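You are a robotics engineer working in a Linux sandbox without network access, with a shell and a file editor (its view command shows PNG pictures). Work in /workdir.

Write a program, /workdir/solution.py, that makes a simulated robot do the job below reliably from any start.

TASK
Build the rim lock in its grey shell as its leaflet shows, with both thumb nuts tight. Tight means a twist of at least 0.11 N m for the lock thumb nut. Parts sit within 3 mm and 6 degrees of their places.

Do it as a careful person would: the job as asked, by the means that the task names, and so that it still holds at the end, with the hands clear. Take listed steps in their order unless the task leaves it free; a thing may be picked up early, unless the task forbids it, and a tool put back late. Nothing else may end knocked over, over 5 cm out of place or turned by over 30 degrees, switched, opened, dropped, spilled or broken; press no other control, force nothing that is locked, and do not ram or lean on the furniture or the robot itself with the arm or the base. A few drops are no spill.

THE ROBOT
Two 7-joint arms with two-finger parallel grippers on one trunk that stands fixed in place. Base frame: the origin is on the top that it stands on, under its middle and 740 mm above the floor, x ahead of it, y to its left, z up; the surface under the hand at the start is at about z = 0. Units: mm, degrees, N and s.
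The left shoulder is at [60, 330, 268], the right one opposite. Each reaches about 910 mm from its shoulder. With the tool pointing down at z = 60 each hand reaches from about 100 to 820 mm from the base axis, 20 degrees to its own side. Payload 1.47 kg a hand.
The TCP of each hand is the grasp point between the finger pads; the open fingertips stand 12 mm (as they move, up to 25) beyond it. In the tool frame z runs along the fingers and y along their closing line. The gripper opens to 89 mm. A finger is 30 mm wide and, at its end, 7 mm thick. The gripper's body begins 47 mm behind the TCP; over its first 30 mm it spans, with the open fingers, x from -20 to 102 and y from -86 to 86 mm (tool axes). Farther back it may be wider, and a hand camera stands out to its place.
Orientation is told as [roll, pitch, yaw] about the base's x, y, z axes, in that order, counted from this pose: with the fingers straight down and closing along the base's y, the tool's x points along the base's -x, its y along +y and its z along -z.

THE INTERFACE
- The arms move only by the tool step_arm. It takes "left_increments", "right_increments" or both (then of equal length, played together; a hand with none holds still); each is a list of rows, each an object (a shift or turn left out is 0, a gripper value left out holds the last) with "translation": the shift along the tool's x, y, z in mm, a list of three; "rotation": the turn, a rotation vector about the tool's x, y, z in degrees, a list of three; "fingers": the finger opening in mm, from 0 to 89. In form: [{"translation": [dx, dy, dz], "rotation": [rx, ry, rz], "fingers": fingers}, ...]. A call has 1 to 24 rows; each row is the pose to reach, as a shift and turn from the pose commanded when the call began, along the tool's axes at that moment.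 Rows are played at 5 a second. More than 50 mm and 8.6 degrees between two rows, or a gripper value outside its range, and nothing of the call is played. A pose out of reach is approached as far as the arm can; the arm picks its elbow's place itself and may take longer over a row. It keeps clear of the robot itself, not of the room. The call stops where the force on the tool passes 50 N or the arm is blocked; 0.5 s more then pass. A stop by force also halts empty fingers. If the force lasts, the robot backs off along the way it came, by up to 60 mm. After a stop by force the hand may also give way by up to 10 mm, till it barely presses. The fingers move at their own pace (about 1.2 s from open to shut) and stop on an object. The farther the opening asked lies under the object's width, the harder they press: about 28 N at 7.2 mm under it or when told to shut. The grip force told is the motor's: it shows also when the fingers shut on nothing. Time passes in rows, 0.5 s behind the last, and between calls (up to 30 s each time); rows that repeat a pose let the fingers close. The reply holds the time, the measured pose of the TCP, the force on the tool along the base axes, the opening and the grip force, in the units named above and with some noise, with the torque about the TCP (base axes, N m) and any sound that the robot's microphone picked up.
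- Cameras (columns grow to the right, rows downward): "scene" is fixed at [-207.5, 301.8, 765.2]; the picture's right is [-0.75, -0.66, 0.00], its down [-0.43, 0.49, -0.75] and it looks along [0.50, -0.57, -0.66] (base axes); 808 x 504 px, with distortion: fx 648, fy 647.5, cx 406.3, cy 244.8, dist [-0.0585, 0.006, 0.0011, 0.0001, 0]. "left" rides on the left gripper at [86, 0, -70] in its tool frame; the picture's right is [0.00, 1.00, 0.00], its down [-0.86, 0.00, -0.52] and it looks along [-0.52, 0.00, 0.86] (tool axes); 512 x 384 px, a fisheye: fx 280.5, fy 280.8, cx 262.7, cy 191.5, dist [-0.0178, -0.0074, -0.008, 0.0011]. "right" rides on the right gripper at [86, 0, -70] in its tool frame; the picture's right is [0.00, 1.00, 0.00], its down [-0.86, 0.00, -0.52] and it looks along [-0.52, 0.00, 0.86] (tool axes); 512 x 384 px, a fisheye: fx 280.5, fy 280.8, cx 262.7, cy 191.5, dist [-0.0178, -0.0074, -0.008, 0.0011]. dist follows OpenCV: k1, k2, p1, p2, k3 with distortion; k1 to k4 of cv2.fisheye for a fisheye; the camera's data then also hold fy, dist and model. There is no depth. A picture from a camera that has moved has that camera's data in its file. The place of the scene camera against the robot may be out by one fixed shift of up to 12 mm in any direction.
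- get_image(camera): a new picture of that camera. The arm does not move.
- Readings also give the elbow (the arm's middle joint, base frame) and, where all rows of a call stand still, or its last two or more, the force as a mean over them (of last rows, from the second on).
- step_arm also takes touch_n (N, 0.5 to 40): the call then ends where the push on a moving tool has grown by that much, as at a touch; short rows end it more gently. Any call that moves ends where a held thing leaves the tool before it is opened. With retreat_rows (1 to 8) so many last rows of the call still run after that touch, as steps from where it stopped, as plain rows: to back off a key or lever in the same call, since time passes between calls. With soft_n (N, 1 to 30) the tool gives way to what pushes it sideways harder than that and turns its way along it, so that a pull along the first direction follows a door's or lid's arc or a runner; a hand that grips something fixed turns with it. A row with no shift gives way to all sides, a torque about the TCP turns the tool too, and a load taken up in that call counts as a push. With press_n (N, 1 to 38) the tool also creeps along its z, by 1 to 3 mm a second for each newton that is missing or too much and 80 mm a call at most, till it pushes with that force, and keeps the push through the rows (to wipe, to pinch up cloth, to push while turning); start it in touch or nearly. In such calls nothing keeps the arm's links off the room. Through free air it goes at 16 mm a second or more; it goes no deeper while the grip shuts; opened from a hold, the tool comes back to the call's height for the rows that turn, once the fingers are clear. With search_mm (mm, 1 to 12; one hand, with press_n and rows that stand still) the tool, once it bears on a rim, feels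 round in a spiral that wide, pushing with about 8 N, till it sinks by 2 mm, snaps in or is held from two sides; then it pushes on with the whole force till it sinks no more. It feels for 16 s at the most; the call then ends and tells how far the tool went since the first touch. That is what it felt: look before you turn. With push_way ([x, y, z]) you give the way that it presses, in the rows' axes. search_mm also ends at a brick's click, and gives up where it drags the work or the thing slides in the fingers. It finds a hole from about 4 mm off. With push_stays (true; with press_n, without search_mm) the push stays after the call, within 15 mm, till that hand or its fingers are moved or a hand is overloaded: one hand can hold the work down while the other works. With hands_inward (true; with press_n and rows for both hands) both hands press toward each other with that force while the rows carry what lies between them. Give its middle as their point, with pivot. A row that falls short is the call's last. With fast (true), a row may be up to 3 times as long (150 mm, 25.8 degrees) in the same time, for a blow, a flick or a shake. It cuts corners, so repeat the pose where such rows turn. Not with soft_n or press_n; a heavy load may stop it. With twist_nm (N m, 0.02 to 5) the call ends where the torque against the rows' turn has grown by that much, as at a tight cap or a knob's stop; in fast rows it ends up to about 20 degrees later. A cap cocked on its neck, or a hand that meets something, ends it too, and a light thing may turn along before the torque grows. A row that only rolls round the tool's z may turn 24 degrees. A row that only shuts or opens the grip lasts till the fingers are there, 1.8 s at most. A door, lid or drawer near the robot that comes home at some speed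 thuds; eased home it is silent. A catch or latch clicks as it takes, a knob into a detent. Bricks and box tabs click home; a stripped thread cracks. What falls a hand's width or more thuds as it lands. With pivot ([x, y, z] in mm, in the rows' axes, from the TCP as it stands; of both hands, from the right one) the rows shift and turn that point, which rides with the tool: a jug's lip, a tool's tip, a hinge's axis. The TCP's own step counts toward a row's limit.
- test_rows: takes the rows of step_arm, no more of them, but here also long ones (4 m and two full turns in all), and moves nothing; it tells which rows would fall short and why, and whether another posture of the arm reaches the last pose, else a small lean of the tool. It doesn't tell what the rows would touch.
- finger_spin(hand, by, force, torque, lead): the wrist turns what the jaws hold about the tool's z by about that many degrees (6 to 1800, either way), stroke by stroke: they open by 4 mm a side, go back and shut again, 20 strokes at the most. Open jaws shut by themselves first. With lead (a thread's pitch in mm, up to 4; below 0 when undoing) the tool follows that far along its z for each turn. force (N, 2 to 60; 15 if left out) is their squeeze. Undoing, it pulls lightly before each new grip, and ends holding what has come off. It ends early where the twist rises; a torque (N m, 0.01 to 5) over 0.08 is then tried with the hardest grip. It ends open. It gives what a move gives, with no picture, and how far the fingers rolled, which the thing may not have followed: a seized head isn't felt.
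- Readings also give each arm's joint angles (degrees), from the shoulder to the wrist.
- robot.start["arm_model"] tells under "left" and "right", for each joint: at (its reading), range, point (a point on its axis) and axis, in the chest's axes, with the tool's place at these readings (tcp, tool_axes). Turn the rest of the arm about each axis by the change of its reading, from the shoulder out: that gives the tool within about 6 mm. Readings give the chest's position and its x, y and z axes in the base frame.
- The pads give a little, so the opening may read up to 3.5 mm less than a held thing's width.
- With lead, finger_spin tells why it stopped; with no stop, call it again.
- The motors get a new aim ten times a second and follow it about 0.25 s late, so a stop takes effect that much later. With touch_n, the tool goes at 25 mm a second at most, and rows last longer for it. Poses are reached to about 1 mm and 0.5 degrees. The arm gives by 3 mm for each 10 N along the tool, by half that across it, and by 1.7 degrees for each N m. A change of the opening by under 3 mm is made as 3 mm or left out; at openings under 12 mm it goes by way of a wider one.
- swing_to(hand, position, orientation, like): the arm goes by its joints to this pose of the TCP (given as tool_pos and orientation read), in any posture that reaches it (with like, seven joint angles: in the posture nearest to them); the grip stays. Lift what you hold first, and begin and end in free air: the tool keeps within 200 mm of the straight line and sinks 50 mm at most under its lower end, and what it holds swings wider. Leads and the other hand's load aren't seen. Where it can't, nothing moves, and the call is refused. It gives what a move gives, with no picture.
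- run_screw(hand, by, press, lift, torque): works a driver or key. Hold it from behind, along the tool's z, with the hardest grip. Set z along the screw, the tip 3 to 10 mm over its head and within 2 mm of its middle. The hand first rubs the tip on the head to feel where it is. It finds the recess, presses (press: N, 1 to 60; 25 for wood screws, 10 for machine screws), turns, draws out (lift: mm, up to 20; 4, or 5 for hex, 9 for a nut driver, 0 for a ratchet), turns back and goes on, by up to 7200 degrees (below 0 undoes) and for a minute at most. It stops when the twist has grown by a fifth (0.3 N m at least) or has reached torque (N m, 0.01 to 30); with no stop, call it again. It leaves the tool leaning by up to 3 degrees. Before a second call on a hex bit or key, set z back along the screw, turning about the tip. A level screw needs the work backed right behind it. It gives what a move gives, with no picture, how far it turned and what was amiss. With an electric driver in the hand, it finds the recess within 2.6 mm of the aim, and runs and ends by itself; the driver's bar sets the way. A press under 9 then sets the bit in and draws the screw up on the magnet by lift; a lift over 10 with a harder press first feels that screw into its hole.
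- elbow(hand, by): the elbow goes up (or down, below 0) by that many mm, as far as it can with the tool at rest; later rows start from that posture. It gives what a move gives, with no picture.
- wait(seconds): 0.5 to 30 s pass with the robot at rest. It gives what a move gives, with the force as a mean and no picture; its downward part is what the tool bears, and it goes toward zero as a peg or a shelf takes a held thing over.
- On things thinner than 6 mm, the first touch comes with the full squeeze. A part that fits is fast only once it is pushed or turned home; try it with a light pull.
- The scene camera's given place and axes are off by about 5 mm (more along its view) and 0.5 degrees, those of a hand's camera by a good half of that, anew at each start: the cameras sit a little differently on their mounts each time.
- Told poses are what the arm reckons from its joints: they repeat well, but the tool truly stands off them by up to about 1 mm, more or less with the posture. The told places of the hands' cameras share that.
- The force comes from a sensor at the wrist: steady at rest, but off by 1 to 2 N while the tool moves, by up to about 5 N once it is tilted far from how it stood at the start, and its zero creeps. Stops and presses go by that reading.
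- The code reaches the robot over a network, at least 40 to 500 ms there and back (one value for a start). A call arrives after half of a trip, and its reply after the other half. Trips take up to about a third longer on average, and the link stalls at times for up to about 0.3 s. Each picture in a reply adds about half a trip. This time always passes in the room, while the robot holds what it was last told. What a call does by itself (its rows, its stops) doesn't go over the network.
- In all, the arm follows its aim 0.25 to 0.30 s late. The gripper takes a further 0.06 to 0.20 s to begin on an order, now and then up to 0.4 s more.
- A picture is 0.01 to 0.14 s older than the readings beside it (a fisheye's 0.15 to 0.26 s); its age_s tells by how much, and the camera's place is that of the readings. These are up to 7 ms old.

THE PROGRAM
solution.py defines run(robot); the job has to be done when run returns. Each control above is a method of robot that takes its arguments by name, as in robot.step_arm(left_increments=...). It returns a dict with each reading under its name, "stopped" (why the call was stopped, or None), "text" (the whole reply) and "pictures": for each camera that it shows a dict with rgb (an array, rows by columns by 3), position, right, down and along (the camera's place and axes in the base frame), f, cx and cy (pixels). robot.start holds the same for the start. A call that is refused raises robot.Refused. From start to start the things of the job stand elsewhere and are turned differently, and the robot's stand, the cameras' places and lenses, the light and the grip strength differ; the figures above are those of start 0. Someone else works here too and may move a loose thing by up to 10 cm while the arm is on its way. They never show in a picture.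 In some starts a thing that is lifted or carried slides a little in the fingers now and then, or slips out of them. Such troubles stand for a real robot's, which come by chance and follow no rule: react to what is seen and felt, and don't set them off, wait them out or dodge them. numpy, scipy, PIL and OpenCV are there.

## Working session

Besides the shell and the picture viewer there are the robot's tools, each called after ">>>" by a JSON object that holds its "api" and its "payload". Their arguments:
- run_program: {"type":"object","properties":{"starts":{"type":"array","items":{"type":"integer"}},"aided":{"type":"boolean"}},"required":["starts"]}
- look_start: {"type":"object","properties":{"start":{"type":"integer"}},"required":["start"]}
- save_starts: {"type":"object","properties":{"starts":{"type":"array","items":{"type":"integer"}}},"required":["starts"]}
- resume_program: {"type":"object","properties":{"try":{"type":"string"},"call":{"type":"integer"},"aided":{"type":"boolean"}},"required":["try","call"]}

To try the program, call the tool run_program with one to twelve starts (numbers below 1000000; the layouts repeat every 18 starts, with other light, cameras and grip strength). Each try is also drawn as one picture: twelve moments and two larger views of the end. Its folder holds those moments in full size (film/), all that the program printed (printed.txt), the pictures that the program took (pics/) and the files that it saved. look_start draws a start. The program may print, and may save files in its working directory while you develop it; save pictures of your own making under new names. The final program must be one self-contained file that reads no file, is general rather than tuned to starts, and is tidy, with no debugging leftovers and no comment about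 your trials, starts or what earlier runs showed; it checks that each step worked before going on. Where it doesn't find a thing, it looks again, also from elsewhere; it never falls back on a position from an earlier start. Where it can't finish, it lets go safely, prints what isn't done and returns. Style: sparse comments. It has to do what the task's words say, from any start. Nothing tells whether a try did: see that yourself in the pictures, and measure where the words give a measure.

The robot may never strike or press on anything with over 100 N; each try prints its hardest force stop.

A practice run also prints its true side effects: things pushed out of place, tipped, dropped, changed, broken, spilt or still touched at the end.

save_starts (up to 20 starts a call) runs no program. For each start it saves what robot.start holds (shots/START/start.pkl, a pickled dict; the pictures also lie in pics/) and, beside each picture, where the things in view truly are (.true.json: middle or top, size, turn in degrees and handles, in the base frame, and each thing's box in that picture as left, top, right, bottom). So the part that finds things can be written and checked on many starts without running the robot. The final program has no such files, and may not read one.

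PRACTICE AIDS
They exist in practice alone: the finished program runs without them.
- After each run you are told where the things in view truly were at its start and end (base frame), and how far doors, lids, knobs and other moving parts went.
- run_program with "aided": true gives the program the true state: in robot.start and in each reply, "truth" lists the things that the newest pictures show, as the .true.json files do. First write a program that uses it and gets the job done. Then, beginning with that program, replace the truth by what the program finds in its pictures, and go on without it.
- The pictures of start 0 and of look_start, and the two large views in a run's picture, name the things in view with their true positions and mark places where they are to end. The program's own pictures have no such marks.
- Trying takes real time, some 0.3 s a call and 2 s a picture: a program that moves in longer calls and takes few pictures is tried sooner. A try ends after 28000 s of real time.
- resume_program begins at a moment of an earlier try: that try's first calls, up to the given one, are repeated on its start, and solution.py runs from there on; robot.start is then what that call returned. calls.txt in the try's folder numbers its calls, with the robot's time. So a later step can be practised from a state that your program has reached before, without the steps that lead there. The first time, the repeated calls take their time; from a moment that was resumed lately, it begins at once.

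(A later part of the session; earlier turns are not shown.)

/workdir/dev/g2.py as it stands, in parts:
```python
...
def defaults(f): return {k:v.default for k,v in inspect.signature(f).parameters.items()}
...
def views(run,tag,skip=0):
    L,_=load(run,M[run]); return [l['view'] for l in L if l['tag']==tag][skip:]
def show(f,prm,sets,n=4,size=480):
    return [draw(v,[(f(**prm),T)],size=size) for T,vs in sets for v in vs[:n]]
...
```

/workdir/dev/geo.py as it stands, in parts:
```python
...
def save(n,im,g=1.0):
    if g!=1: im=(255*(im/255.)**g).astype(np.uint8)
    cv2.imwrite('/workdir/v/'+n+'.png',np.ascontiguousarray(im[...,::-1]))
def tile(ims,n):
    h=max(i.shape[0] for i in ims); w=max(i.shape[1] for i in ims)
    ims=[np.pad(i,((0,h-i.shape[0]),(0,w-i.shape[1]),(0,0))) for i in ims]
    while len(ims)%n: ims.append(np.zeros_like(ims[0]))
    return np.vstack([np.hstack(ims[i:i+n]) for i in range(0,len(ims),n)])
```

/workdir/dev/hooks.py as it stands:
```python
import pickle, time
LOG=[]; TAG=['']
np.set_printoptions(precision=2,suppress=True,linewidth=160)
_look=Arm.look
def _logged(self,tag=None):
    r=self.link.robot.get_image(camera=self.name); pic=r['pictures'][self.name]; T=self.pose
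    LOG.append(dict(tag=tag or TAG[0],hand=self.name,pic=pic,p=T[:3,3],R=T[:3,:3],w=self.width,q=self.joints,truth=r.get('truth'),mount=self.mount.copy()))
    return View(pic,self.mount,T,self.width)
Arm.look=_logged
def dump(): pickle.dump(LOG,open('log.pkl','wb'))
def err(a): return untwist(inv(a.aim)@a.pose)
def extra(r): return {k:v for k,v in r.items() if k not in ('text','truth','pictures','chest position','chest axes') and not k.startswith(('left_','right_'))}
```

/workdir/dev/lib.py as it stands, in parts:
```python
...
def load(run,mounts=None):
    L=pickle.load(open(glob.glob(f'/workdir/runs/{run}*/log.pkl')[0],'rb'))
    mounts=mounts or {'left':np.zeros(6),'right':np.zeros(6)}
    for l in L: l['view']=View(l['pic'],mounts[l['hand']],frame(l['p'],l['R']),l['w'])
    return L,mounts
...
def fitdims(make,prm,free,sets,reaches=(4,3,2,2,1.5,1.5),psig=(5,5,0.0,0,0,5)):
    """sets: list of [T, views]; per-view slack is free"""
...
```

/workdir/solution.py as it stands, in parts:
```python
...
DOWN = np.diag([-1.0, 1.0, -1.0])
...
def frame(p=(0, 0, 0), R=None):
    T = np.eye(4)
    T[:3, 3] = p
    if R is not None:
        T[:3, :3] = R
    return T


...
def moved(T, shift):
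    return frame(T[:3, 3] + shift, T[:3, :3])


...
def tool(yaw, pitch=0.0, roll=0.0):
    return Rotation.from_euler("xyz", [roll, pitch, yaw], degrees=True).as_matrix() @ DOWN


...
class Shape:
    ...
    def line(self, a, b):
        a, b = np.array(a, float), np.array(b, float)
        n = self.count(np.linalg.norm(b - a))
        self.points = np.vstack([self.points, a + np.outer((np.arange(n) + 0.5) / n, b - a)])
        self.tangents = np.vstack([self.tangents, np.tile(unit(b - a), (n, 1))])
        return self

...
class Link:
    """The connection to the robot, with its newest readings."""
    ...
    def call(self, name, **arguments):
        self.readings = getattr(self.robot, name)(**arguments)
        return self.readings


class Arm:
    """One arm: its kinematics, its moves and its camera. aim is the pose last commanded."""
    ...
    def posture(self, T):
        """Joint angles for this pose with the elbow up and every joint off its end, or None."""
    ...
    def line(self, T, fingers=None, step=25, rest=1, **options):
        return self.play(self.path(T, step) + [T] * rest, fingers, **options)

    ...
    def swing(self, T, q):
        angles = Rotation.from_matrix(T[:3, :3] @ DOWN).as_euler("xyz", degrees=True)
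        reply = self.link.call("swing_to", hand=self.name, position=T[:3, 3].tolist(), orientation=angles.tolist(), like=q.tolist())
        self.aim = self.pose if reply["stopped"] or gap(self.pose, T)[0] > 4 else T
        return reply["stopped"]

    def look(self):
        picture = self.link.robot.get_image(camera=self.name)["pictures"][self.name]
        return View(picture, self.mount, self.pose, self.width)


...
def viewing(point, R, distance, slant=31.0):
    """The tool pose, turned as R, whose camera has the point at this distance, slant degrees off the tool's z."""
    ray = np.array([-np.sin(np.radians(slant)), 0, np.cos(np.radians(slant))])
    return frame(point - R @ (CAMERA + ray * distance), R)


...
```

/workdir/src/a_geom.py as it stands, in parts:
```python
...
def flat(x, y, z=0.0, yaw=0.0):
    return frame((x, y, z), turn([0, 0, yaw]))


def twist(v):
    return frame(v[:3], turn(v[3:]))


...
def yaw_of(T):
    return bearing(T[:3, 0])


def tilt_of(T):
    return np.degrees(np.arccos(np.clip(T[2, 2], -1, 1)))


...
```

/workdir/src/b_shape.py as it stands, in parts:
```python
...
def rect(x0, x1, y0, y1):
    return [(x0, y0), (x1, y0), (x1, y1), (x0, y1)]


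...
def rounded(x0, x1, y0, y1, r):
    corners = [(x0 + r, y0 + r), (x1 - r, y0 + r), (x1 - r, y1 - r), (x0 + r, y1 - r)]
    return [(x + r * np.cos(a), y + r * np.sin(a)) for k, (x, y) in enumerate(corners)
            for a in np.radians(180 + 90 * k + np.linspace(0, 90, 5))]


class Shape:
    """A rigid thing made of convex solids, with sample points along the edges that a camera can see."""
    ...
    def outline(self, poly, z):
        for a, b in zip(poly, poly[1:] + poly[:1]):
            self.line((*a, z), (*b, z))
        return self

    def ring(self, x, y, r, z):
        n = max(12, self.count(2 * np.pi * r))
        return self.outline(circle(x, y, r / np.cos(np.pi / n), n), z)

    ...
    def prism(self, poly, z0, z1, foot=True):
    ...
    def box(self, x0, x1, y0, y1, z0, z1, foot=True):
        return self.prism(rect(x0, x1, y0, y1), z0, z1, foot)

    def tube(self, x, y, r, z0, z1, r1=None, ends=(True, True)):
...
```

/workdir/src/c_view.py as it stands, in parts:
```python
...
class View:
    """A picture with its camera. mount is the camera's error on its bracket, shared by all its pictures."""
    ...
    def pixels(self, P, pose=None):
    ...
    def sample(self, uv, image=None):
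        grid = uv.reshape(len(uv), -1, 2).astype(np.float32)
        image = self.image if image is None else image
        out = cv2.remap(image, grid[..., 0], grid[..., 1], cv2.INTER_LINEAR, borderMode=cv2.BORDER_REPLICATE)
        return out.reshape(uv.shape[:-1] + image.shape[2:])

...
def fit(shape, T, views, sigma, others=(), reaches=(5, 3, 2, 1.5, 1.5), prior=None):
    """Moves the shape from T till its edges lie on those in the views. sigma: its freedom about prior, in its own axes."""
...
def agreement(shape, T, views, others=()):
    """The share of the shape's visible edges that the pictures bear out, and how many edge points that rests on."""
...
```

View /workdir/v/a.png

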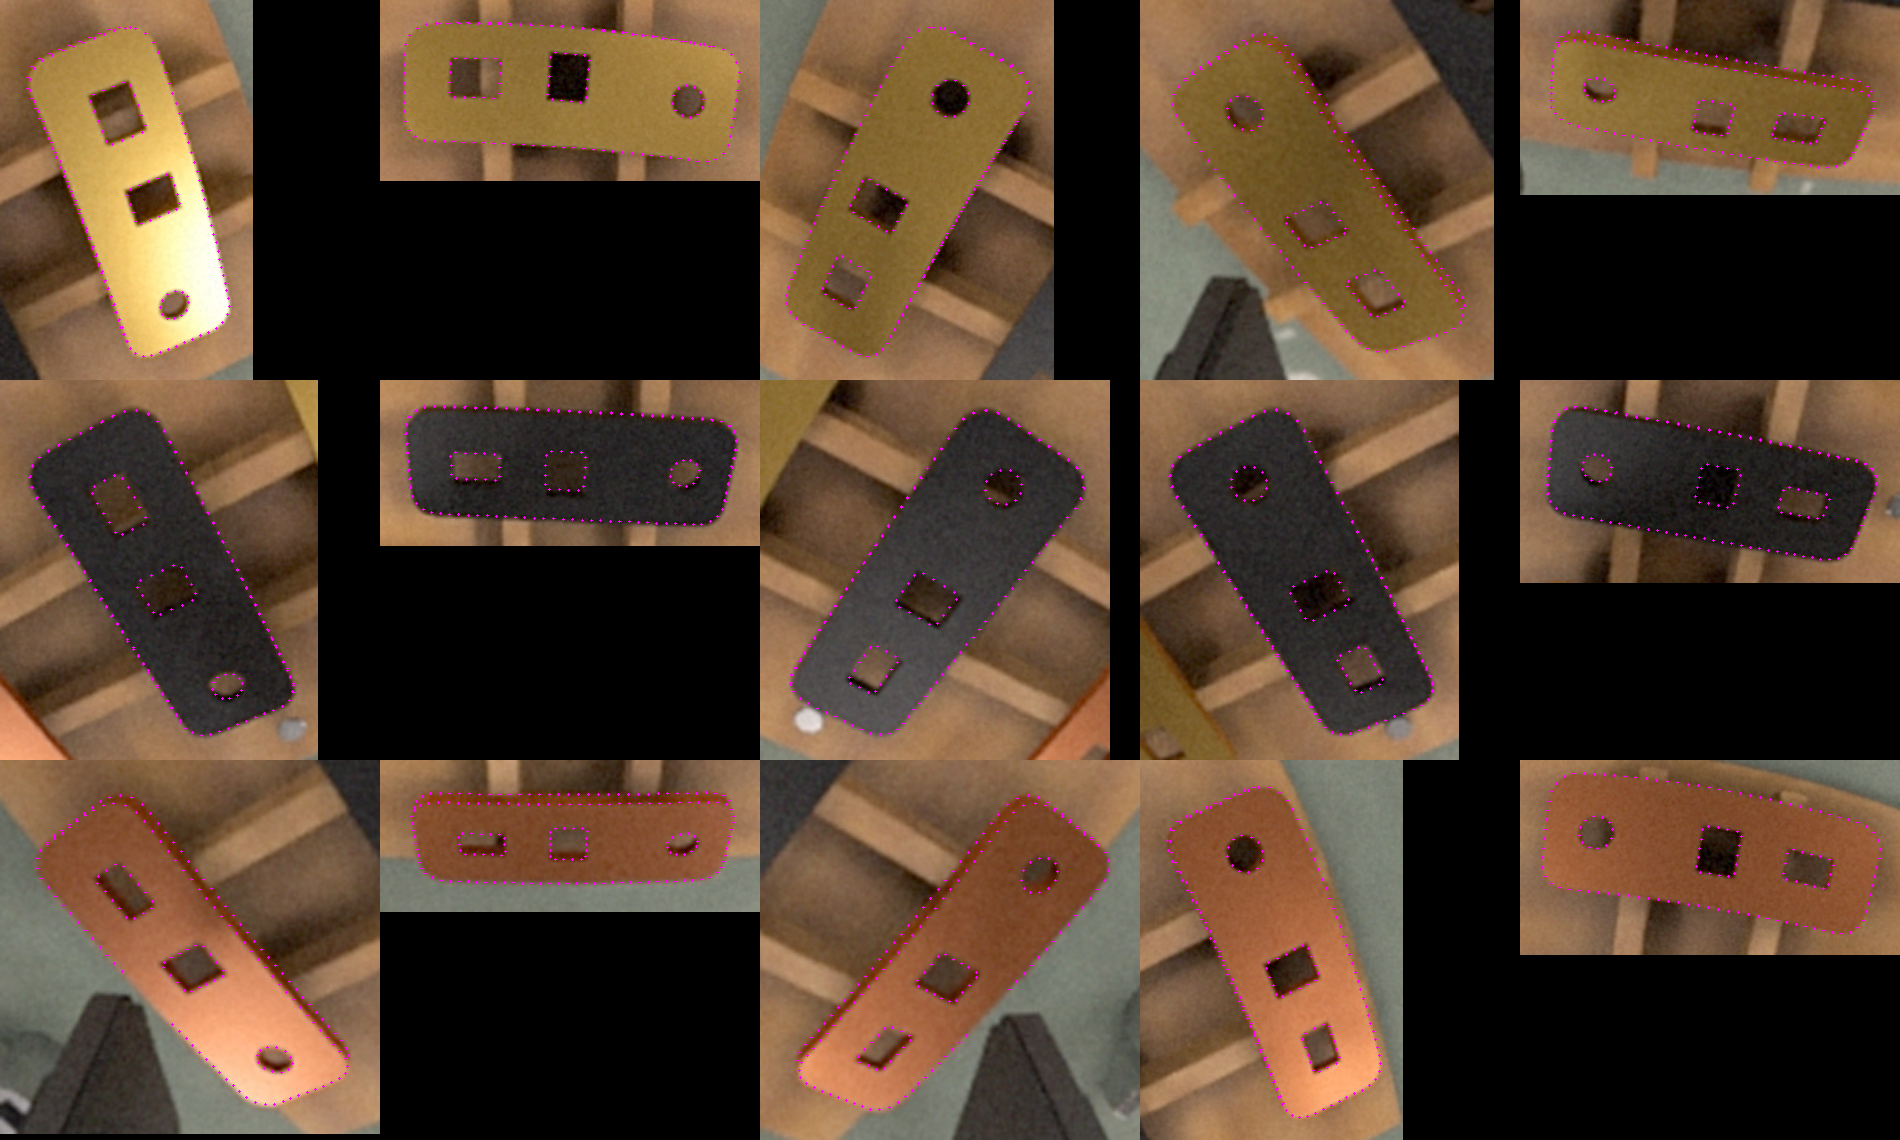

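View /workdir/v/b.png

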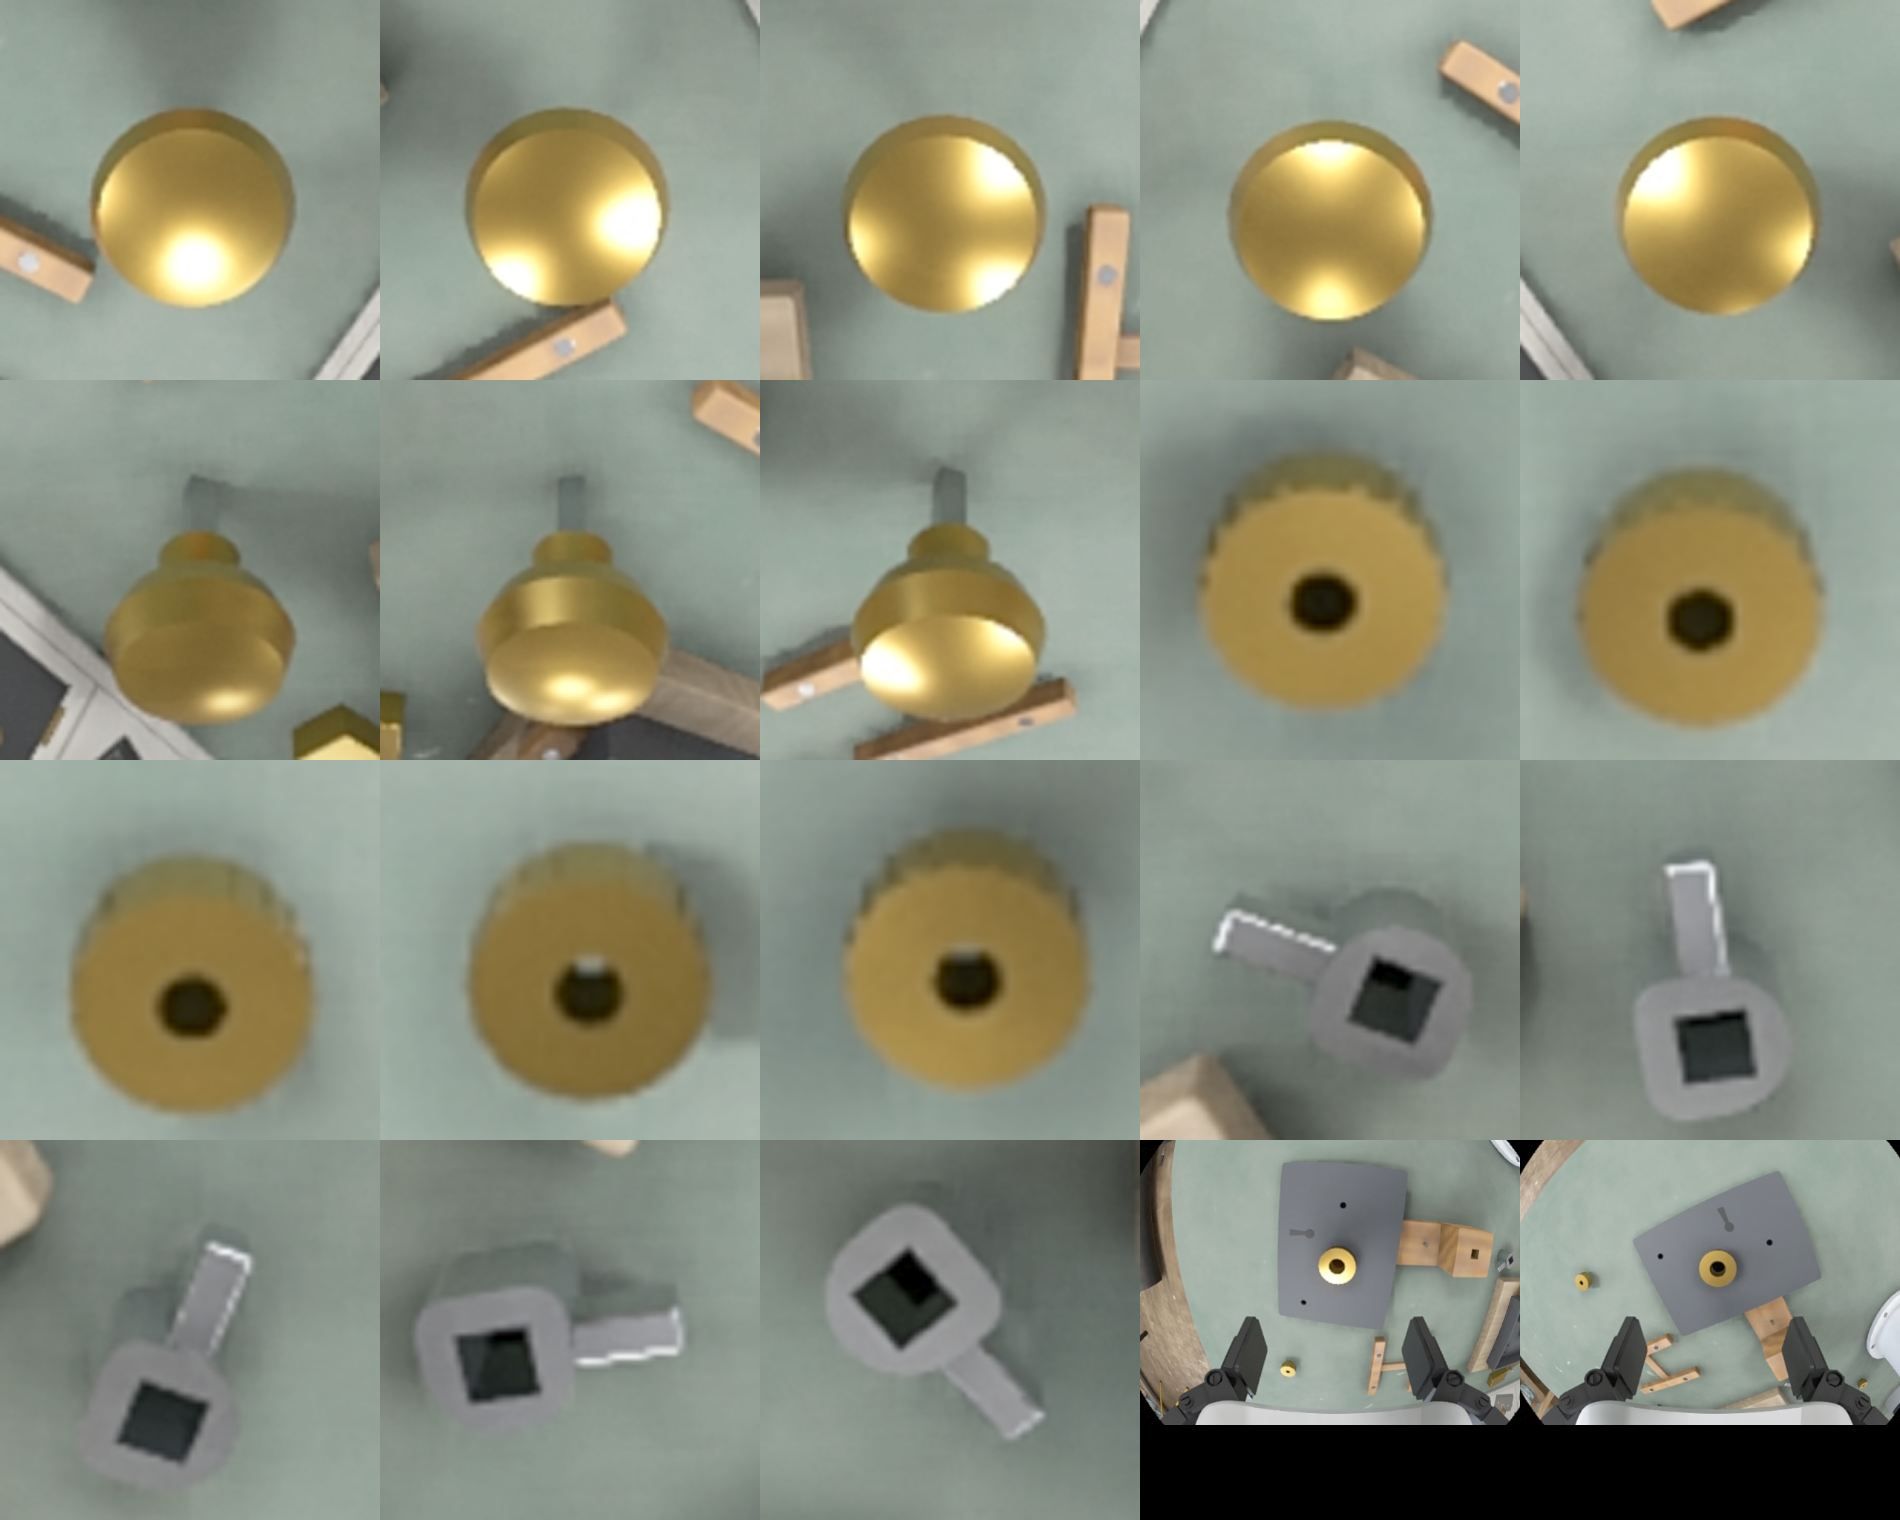

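```bash
cd /workdir/dev && cat > g4.py <<'E'
from g2 import *
def foll(r=9,h=20,q=4.4,aw=2.5,ay=22,ah=17,al=9,xa=7.5,xb=9,ya=8.5,yb=8.5,c=5):
    s=Shape(1.5); s.prism(rounded(-xa,xb,-ya,yb,c),0,h).outline(rect(-q,q,-q,q),h).box(-aw,aw,8,ay,al,ah); return s
def nut(r=9.3,h=14,b=2.6):
    s=Shape(1.5); s.tube(0,0,r,0,h).ring(0,0,b,h); return s
def knob(q=4,z1=30,r1=9.5,z2=42,r2=9.5,z3=47,r3=15,z4=58,r4=23.5,z5=70,r5=19.5):
    s=Shape(2); s.box(-q,q,-q,q,0,z1).tube(0,0,r1,z1,z2,ends=(True,False)).tube(0,0,r3,z3,z4,r4,ends=(True,True)).tube(0,0,r4,z4,z5,r5,ends=(False,True)); return s
def cover(x0=-78,x1=78,w=56,t=3,bx=12,by=4,br=14,bh=16,bi=6,s1x=-40,s1y=3,s2x=58,s2y=-28,hr=3.5):
    s=Shape(3); s.box(x0,x1,-w,w,0,t).tube(bx,by,br,t,bh).ring(bx,by,bi,bh).ring(s1x,s1y,hr,t).ring(s2x,s2y,hr,t); return s
if __name__=='__main__':
    ims=[]
    for f,V,T,fixed,sg in ((foll,views('007','foll'),flat(252,-354,0,-141)@flat(0,-6.5),('q',),(5,5,1,0,0,8)),(nut,views('007','nut'),flat(397,-615,0,0),(),(5,5,1,0,0,0)),(knob,views('007','knob')[::-1],flat(460,-396,0,126),('q',),(5,5,0.1,0,0,5)),(cover,views('007','cover'),flat(247,-556,7,-5)@twist([0,0,0,7,0,0]),('x0',),(5,5,5,8,8,5))):
        prm=defaults(f)
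        if f is cover:
            T=max((fit(f(**prm),flat(247,-556,7,-5)@twist([0,0,0,a,b,0]),V,sg,reaches=(12,10,7,5,3,2)) for a,b in ((7,0),(-7,0),(0,7),(0,-7))),key=lambda T:agreement(f(**prm),T,V)[0])
        T=fit(f(**prm),T,V,sg,reaches=(7,5,3,2)); sets=[[T,V]]
        for it in range(3): prm=fitdims(f,prm,[k for k in prm if k not in fixed or (k=='q' and it==2)],sets,psig=sg,reaches=(6,4,3,2,1.5))
        print(sets[0][0][:3,3],yaw_of(sets[0][0]),tilt_of(sets[0][0]),agreement(f(**prm),*sets[0]))
        ims+=show(f,prm,sets,n=5,size=380)
    save('a',tile(ims,5))
E
time python g4.py
```

```text
{'r': 9.0, 'h': 19.34, 'aw': 2.82, 'ay': 22.25, 'ah': 16.07, 'al': 15.98, 'xa': 9.25, 'xb': 7.58, 'ya': 9.13, 'yb': 9.17, 'c': 4.62}
{'r': 9.0, 'h': 19.75, 'aw': 2.82, 'ay': 22.26, 'ah': 16.49, 'al': 16.49, 'xa': 9.22, 'xb': 8.86, 'ya': 9.14, 'yb': 9.17, 'c': 4.53}
{'r': 9.0, 'h': 19.83, 'q': 4.26, 'aw': 2.81, 'ay': 22.2, 'ah': 16.48, 'al': 16.48, 'xa': 9.2, 'xb': 8.87, 'ya': 9.13, 'yb': 9.14, 'c': 4.52}
[ 247.17 -347.03   -0.36] -141.74178081273064 1.9090959104164224e-06 (np.float64(0.6517884769015977), 614)
{'r': 9.68, 'h': 9.12, 'b': 2.5}
{'r': 9.66, 'h': 9.16, 'b': 2.5}
{'r': 9.67, 'h': 9.14, 'b': 2.49}
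[ 396.42 -613.87    4.79] 0.0 0.0 (np.float64(0.8258126895490309), 423)
{'z1': 31.43, 'r1': 10.75, 'z2': 42.0, 'r2': 9.5, 'z3': 50.66, 'r3': 19.22, 'z4': 60.43, 'r4': 23.4, 'z5': 70.62, 'r5': 20.14}
{'z1': 31.45, 'r1': 10.75, 'z2': 42.0, 'r2': 9.5, 'z3': 51.16, 'r3': 19.52, 'z4': 60.46, 'r4': 23.39, 'z5': 70.64, 'r5': 20.14}
{'q': 3.78, 'z1': 31.53, 'r1': 10.73, 'z2': 42.0, 'r2': 9.5, 'z3': 51.14, 'r3': 19.44, 'z4': 60.55, 'r4': 23.39, 'z5': 70.71, 'r5': 20.13}
[ 459.46 -394.33    0.45] 127.58825577301702 2.2588727439225506e-06 (np.float64(0.7809167043600194), 1360)
{'x1': 78.77, 'w': 56.28, 't': 0.02, 'bx': 12.44, 'by': 4.02, 'br': 16.12, 'bh': 13.25, 'bi': 6.6, 's1x': -39.79, 's1y': 3.01, 's2x': 58.67, 's2y': -28.14, 'hr': 2.39}
{'x1': 78.79, 'w': 56.29, 't': 0.01, 'bx': 12.45, 'by': 4.02, 'br': 16.13, 'bh': 13.2, 'bi': 6.61, 's1x': -39.78, 's1y': 3.01, 's2x': 58.68, 's2y': -28.14, 'hr': 2.39}
{'x1': 78.79, 'w': 56.29, 't': 0.01, 'bx': 12.45, 'by': 4.02, 'br': 16.13, 'bh': 13.2, 'bi': 6.61, 's1x': -39.79, 's1y': 3.01, 's2x': 58.67, 's2y': -28.13, 'hr': 2.38}
[ 246.26 -553.74   10.83] -4.688443918335825 7.9781283547346735 (np.float64(0.7123258755087832), 2279)
real	0m5.614s
user	0m8.643s
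sys	0m0.388s
```

View /workdir/v/a.png

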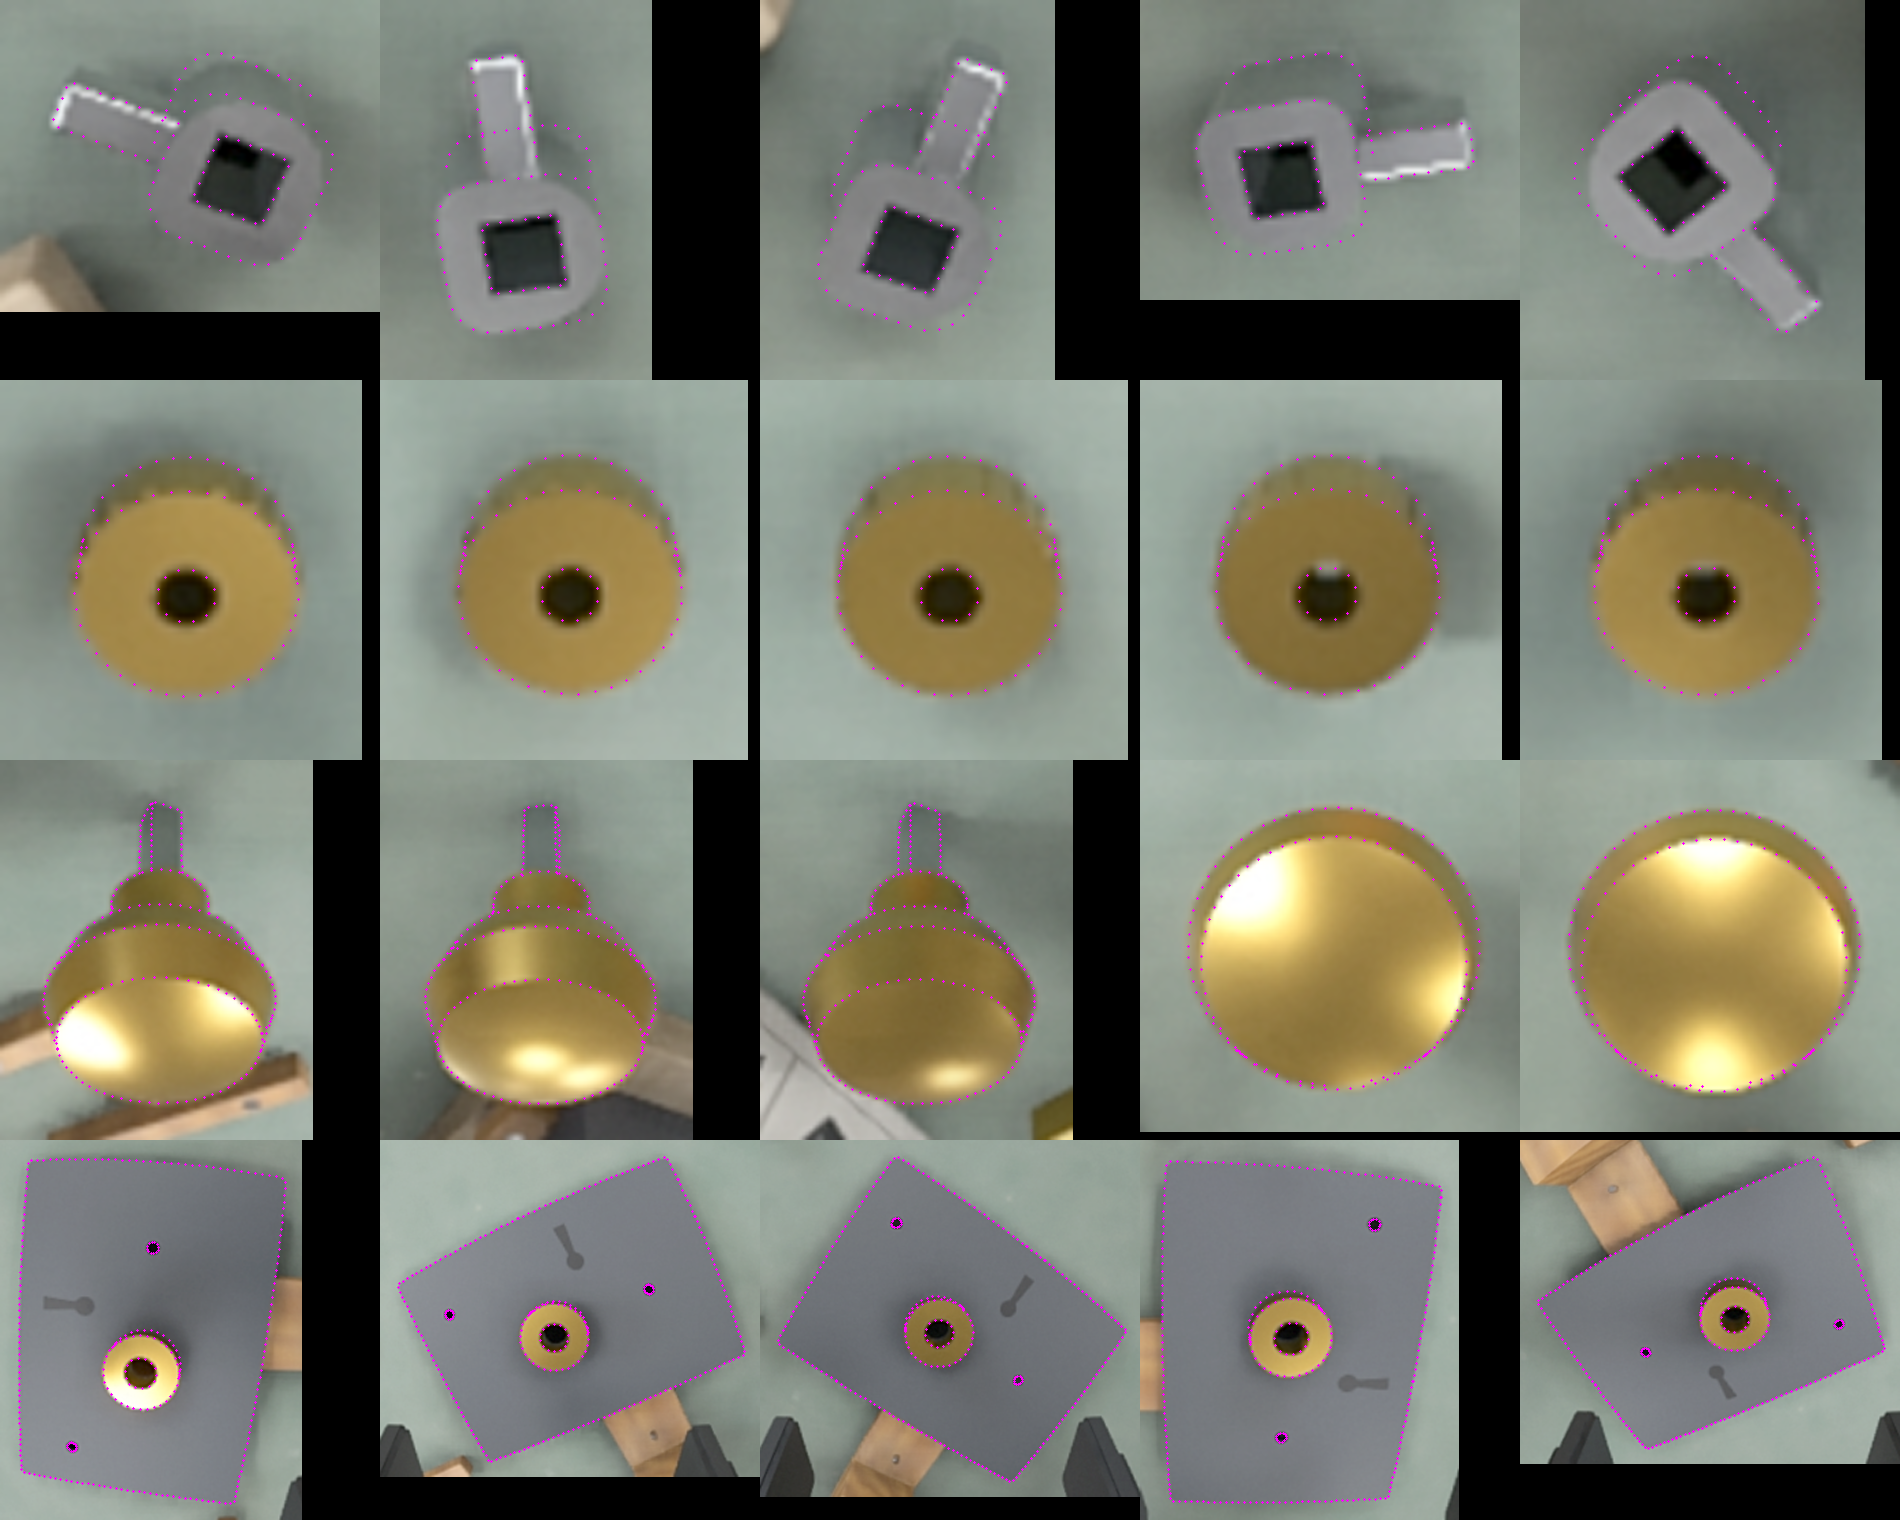

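```bash
cd /workdir/dev && cat > t1.py <<'E'
from lib import *
M=pickle.load(open('mounts.pkl','rb'))
def V(n):
    p=json.load(open(f'/workdir/runs/003_start0/pics/{n:03d}_right.json')); p['rgb']=cv2.imread(f'/workdir/runs/003_start0/pics/{n:03d}_right.png')[...,::-1]
    if 'f' not in p: print(p.keys())
    return View(p,M['004']['right'])
from scipy.optimize import least_squares
order=(5,7,9,11,14,16,18,20,23,25,27,29)
def tri(pts):
    obs=[]
    for x,y in pts:
        k=int(x//512+4*(y//384)); obs.append((V(order[k]),np.array([511-x%512,383-y%384])))
    r=least_squares(lambda P:np.concatenate([v.pixels(P)-uv for v,uv in obs]),[600,-200,100.]); return r.x,r.fun
print('7num',tri([(844,520),(1198,520),(1570,531),(700,270),(49,260)]))
print('8num',tri([(1708,520),(1355,520),(172,270),(845,268),(180,796)]))
print('9num',tri([(176,662),(1710,915),(1078,920),(562,655)]))
print('10num',tri([(690,662),(1202,915),(342,660),(1882,915)]))
print(V(18).pose,V(18).eye)
E
python t1.py; cat x1.py; head -20 ../runs/003_start0/calls.txt | cut -c1-200
```

```text
7num (array([ 600.33, -197.82,  156.24]), array([ -6.83,  -1.1 ,   0.79,  -0.45, -13.7 ,   2.52,  13.77,  -2.72,   0.65,   0.78]))
8num (array([ 604.95, -297.19,  155.48]), array([ 0.27,  0.85, -1.41, -0.94,  0.53,  0.9 ,  1.03, -0.55, -0.5 , -0.28]))
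9num (array([560.45,   3.77,  78.01]), array([-1.3 , -1.51, -2.16, -1.53,  4.86, -3.07, -0.45,  7.28]))
10num (array([559.32, -99.1 ,  80.1 ]), array([ 0.16,  0.67, -0.61,  1.02, -0.49, -1.31,  0.88, -0.56]))
[[   0.      0.44    0.9   437.44]
 [   1.      0.     -0.01 -242.93]
 [  -0.01    0.9    -0.44  199.54]
 [   0.      0.      0.      1.  ]] [ 437.44 -242.93  199.54]
def run(robot):
    link=Link(robot); A=Arm(link,'right'); L=Arm(link,'left')
    def sw(a,T,tag=None):
        q=a.posture(T)
        if q is None: print('no posture',T[:3,3]); return
        t=link.readings['time_s']; t0=time.time()
        try: s=a.swing(T,q)
        except robot.Refused as e: print('refused',e); return
        print(tag,round(link.readings['time_s']-t,1),round(time.time()-t0,1),s,T[:3,3],err(a),a.joints-q)
        if tag: a.look(tag)
    sw(L,frame((380,300,330),tool(150)))
    sw(A,frame((380,-330,250),tool(180))); print(extra(link.readings))
    c=np.array([350,-250,30.])
    for yaw,pitch,roll in ((90,0,0),(90,25,0),(130,-10,0),(180,0,0),(180,25,0),(180,-15,0),(180,5,20),(180,5,-20),(230,10,0),(270,0,0),(270,25,0),(270,-15,0)):
        sw(A,viewing(c,tool(yaw,pitch,roll),185,25),'shell')
    sw(A,frame((380,-500,200),tool(150)))
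    sw(A,frame((200,-720,60),tool(110)))
    for w in (89,60,47,34,24,10,0):
        A.line(frame((200,-720,45),tool(110)),w,rest=5); A.look('mask'); f0=A.force
        s=A.line(frame((200,-720,5),tool(110)),step=2,touch_n=3)
        print(w,A.width,'touch',A.pose[:3,3],reach_of_tips(w),A.force-f0,s,link.readings['time_s'])
        link.call('wait',seconds=0.5); print('   ',A.pose[:3,3],A.force-f0)
    print(link.readings['text'])
    A.line(frame((200,-720,150),tool(110)))
    sw(A,frame((300,-60,200),tool(180)))
    sw(A,frame((300,-60,120),tool(180)))
    for w in (24,):
        A.grip(w,5)
        for ya in (180,135,270):
            sw(A,frame((300,-60,120),tool(ya)))
            sw(L,frame((300,110,200),tool(270,-30)))
            sw(L,viewing(np.array([300,-60,120.]),tool(270,-40),190,42),'grip'); LOG[-1]['other']=(A.pose,A.width)
            sw(L,frame((300,110,200),tool(270,-30)))
    dump()
1 2.9 s step_arm
2 4.3 s step_arm
3 6.1 s step_arm
4 6.2 s get_image
5 7.7 s step_arm
6 7.8 s get_image
7 9.3 s step_arm
8 9.4 s get_image
9 10.9 s step_arm
10 11.0 s get_image
11 12.2 s step_arm
12 12.3 s get_image
13 14.0 s step_arm
14 14.1 s get_image
15 15.6 s step_arm
16 15.6 s get_image
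17 17.1 s step_arm
18 17.2 s get_image
19 18.5 s step_arm
20 18.6 s get_image
```

```bash
cd /workdir && cat > dev/x2.py <<'E'
def run(robot):
    link=Link(robot); A=Arm(link,'right'); L=Arm(link,'left')
    def sw(a,T):
        q=a.posture(T)
        if q is None:
            print('no posture',T[:3,3]); 
            ang=Rotation.from_matrix(T[:3,:3]@DOWN).as_euler('xyz',degrees=True)
            link.call('swing_to',hand=a.name,position=T[:3,3].tolist(),orientation=ang.tolist()); a.aim=T; return
        a.swing(T,q)
    sw(L,frame((380,300,330),tool(150)))
    Z=np.array([0.87,0,-0.493]); X=np.array([0.493,0,0.87]); R=np.stack([X,np.cross(Z,X),Z],1)
    sw(A,frame((420,-250,200),tool(180)))
    P=lambda y,z: np.array([560+(z-80)*0.57,y,z])
    A.line(moved(viewing(P(-247,115),R,102,18),-Z*60),rest=2)
    for y,z in ((-247,115),(-265,115),(-235,120),(-147,115),(-347,115),(-147,190),(-247,190)):
        print(A.line(viewing(P(y,z),R,102,18),rest=3,touch_n=5),A.joints); A.look('leaf'); A.look('leaf')
    A.line(moved(A.aim,-Z*60))
    dump()
E
cat src/*.py dev/hooks.py dev/x2.py > solution.py
```

```text
(no output)
```

>>> {"api": "run_program", "payload": {"starts": [0], "aided": true}}

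```text
start 0: the program ran to its end; ended at 51 s after 25 calls; force stops 0; side effects: none; picture: runs/009_start0/film.png
truly, at the start (base frame, mm): dead bolt middle [433.0, -25.0, 9.0], turned 108.0 degrees; brass lock lever middle [311.0, -31.0, 18.0], turned -94.0 degrees; black lock lever middle [267.0, -28.0, 18.0], turned -93.0 degrees; copper lock lever middle [215.0, -30.0, 18.0], turned -90.0 degrees; latch bolt middle [383.0, 102.0, 9.0], turned -177.0 degrees; lock follower middle [146.0, -34.0, 10.0], turned 1.0 degrees; latch spring middle [240.0, -199.0, 5.0], turned -176.0 degrees; lock cover middle [264.0, -562.0, 15.0], turned 2.0 degrees; door knob middle [178.0, -286.0, 38.0], turned -8.0 degrees; lock thumb nut middle [235.0, -358.0, 7.0], turned -152.0 degrees; lock thumb nut middle [242.0, -303.0, 7.0], turned -34.0 degrees; rim lock leaflet middle [616.0, -192.0, 133.0], turned -90.0 degrees; brass cover plate middle [390.0, 315.0, 20.0], turned -90.0 degrees
truly, at the end (base frame, mm): dead bolt middle [433.0, -25.0, 9.0], turned 108.0 degrees; brass lock lever middle [311.0, -31.0, 18.0], turned -94.0 degrees; black lock lever middle [267.0, -28.0, 18.0], turned -93.0 degrees; copper lock lever middle [215.0, -30.0, 18.0], turned -90.0 degrees; latch bolt middle [383.0, 102.0, 9.0], turned -177.0 degrees; lock follower middle [146.0, -34.0, 10.0], turned 1.0 degrees; latch spring middle [240.0, -199.0, 5.0], turned -176.0 degrees; lock cover middle [264.0, -562.0, 15.0], turned 2.0 degrees; door knob middle [178.0, -286.0, 38.0], turned -8.0 degrees; lock thumb nut middle [235.0, -358.0, 7.0], turned -152.0 degrees; lock thumb nut middle [242.0, -303.0, 7.0], turned -34.0 degrees; rim lock leaflet middle [616.0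, -192.0, 133.0], turned -90.0 degrees; brass cover plate middle [390.0, 315.0, 20.0], turned -90.0 degrees; yellow dimmer knob middle [225.0, 286.0, 17.0], turned -90.0 degrees; blue dimmer knob middle [225.0, 338.0, 17.0], turned -90.0 degrees; black dimmer knob middle [225.0, 390.0, 17.0], turned -90.0 degrees
None [ -1.8  35.3  22.3 154.4  21.5 -71.7 -10.2]
None [ -4.4  34.7  20.6 155.6  17.4 -71.6  -9.6]
None [  0.   34.3  23.  153.4  24.2 -70.3 -10.6]
None [ 12.   39.6  28.6 143.5  41.  -71.  -15.6]
None [-15.6  33.   11.5 157.8  -2.4 -70.1  -7.5]
None [ 13.5  24.6  25.8 140.   48.  -54.4 -23. ]
None [ -1.1  18.   21.4 151.8  25.3 -52.3 -12.2]
```

```bash
cd /workdir/dev && cat > t1.py <<'E'
from lib import *
M=pickle.load(open('mounts.pkl','rb'))
L,_=load('009',M['004'])
def rectify(v,y0,y1,s0,s1,res=0.1):
    U,S=np.meshgrid(np.arange(y0,y1,-res),np.arange(s1,s0,-res)); z=S*0.87
    P=np.stack([560+(z-80)*0.57,U,z],-1); return v.sample(v.pixels(P),v.rgb.astype(np.float32))
ims=[]
for i,(y,z) in ((0,(-247,115)),(6,(-147,115)),(8,(-347,115)),(10,(-147,190))):
    im=(rectify(L[i]['view'],y+52,y-52,z/0.87-42,z/0.87+45)+rectify(L[i+1]['view'],y+52,y-52,z/0.87-42,z/0.87+45))/2
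    ims.append((im*1.3).clip(0,255).astype(np.uint8))
pickle.dump(ims,open('panels.pkl','wb'))
save('a',tile(ims,2))
E
python t1.py
```

```text
(no output)
```

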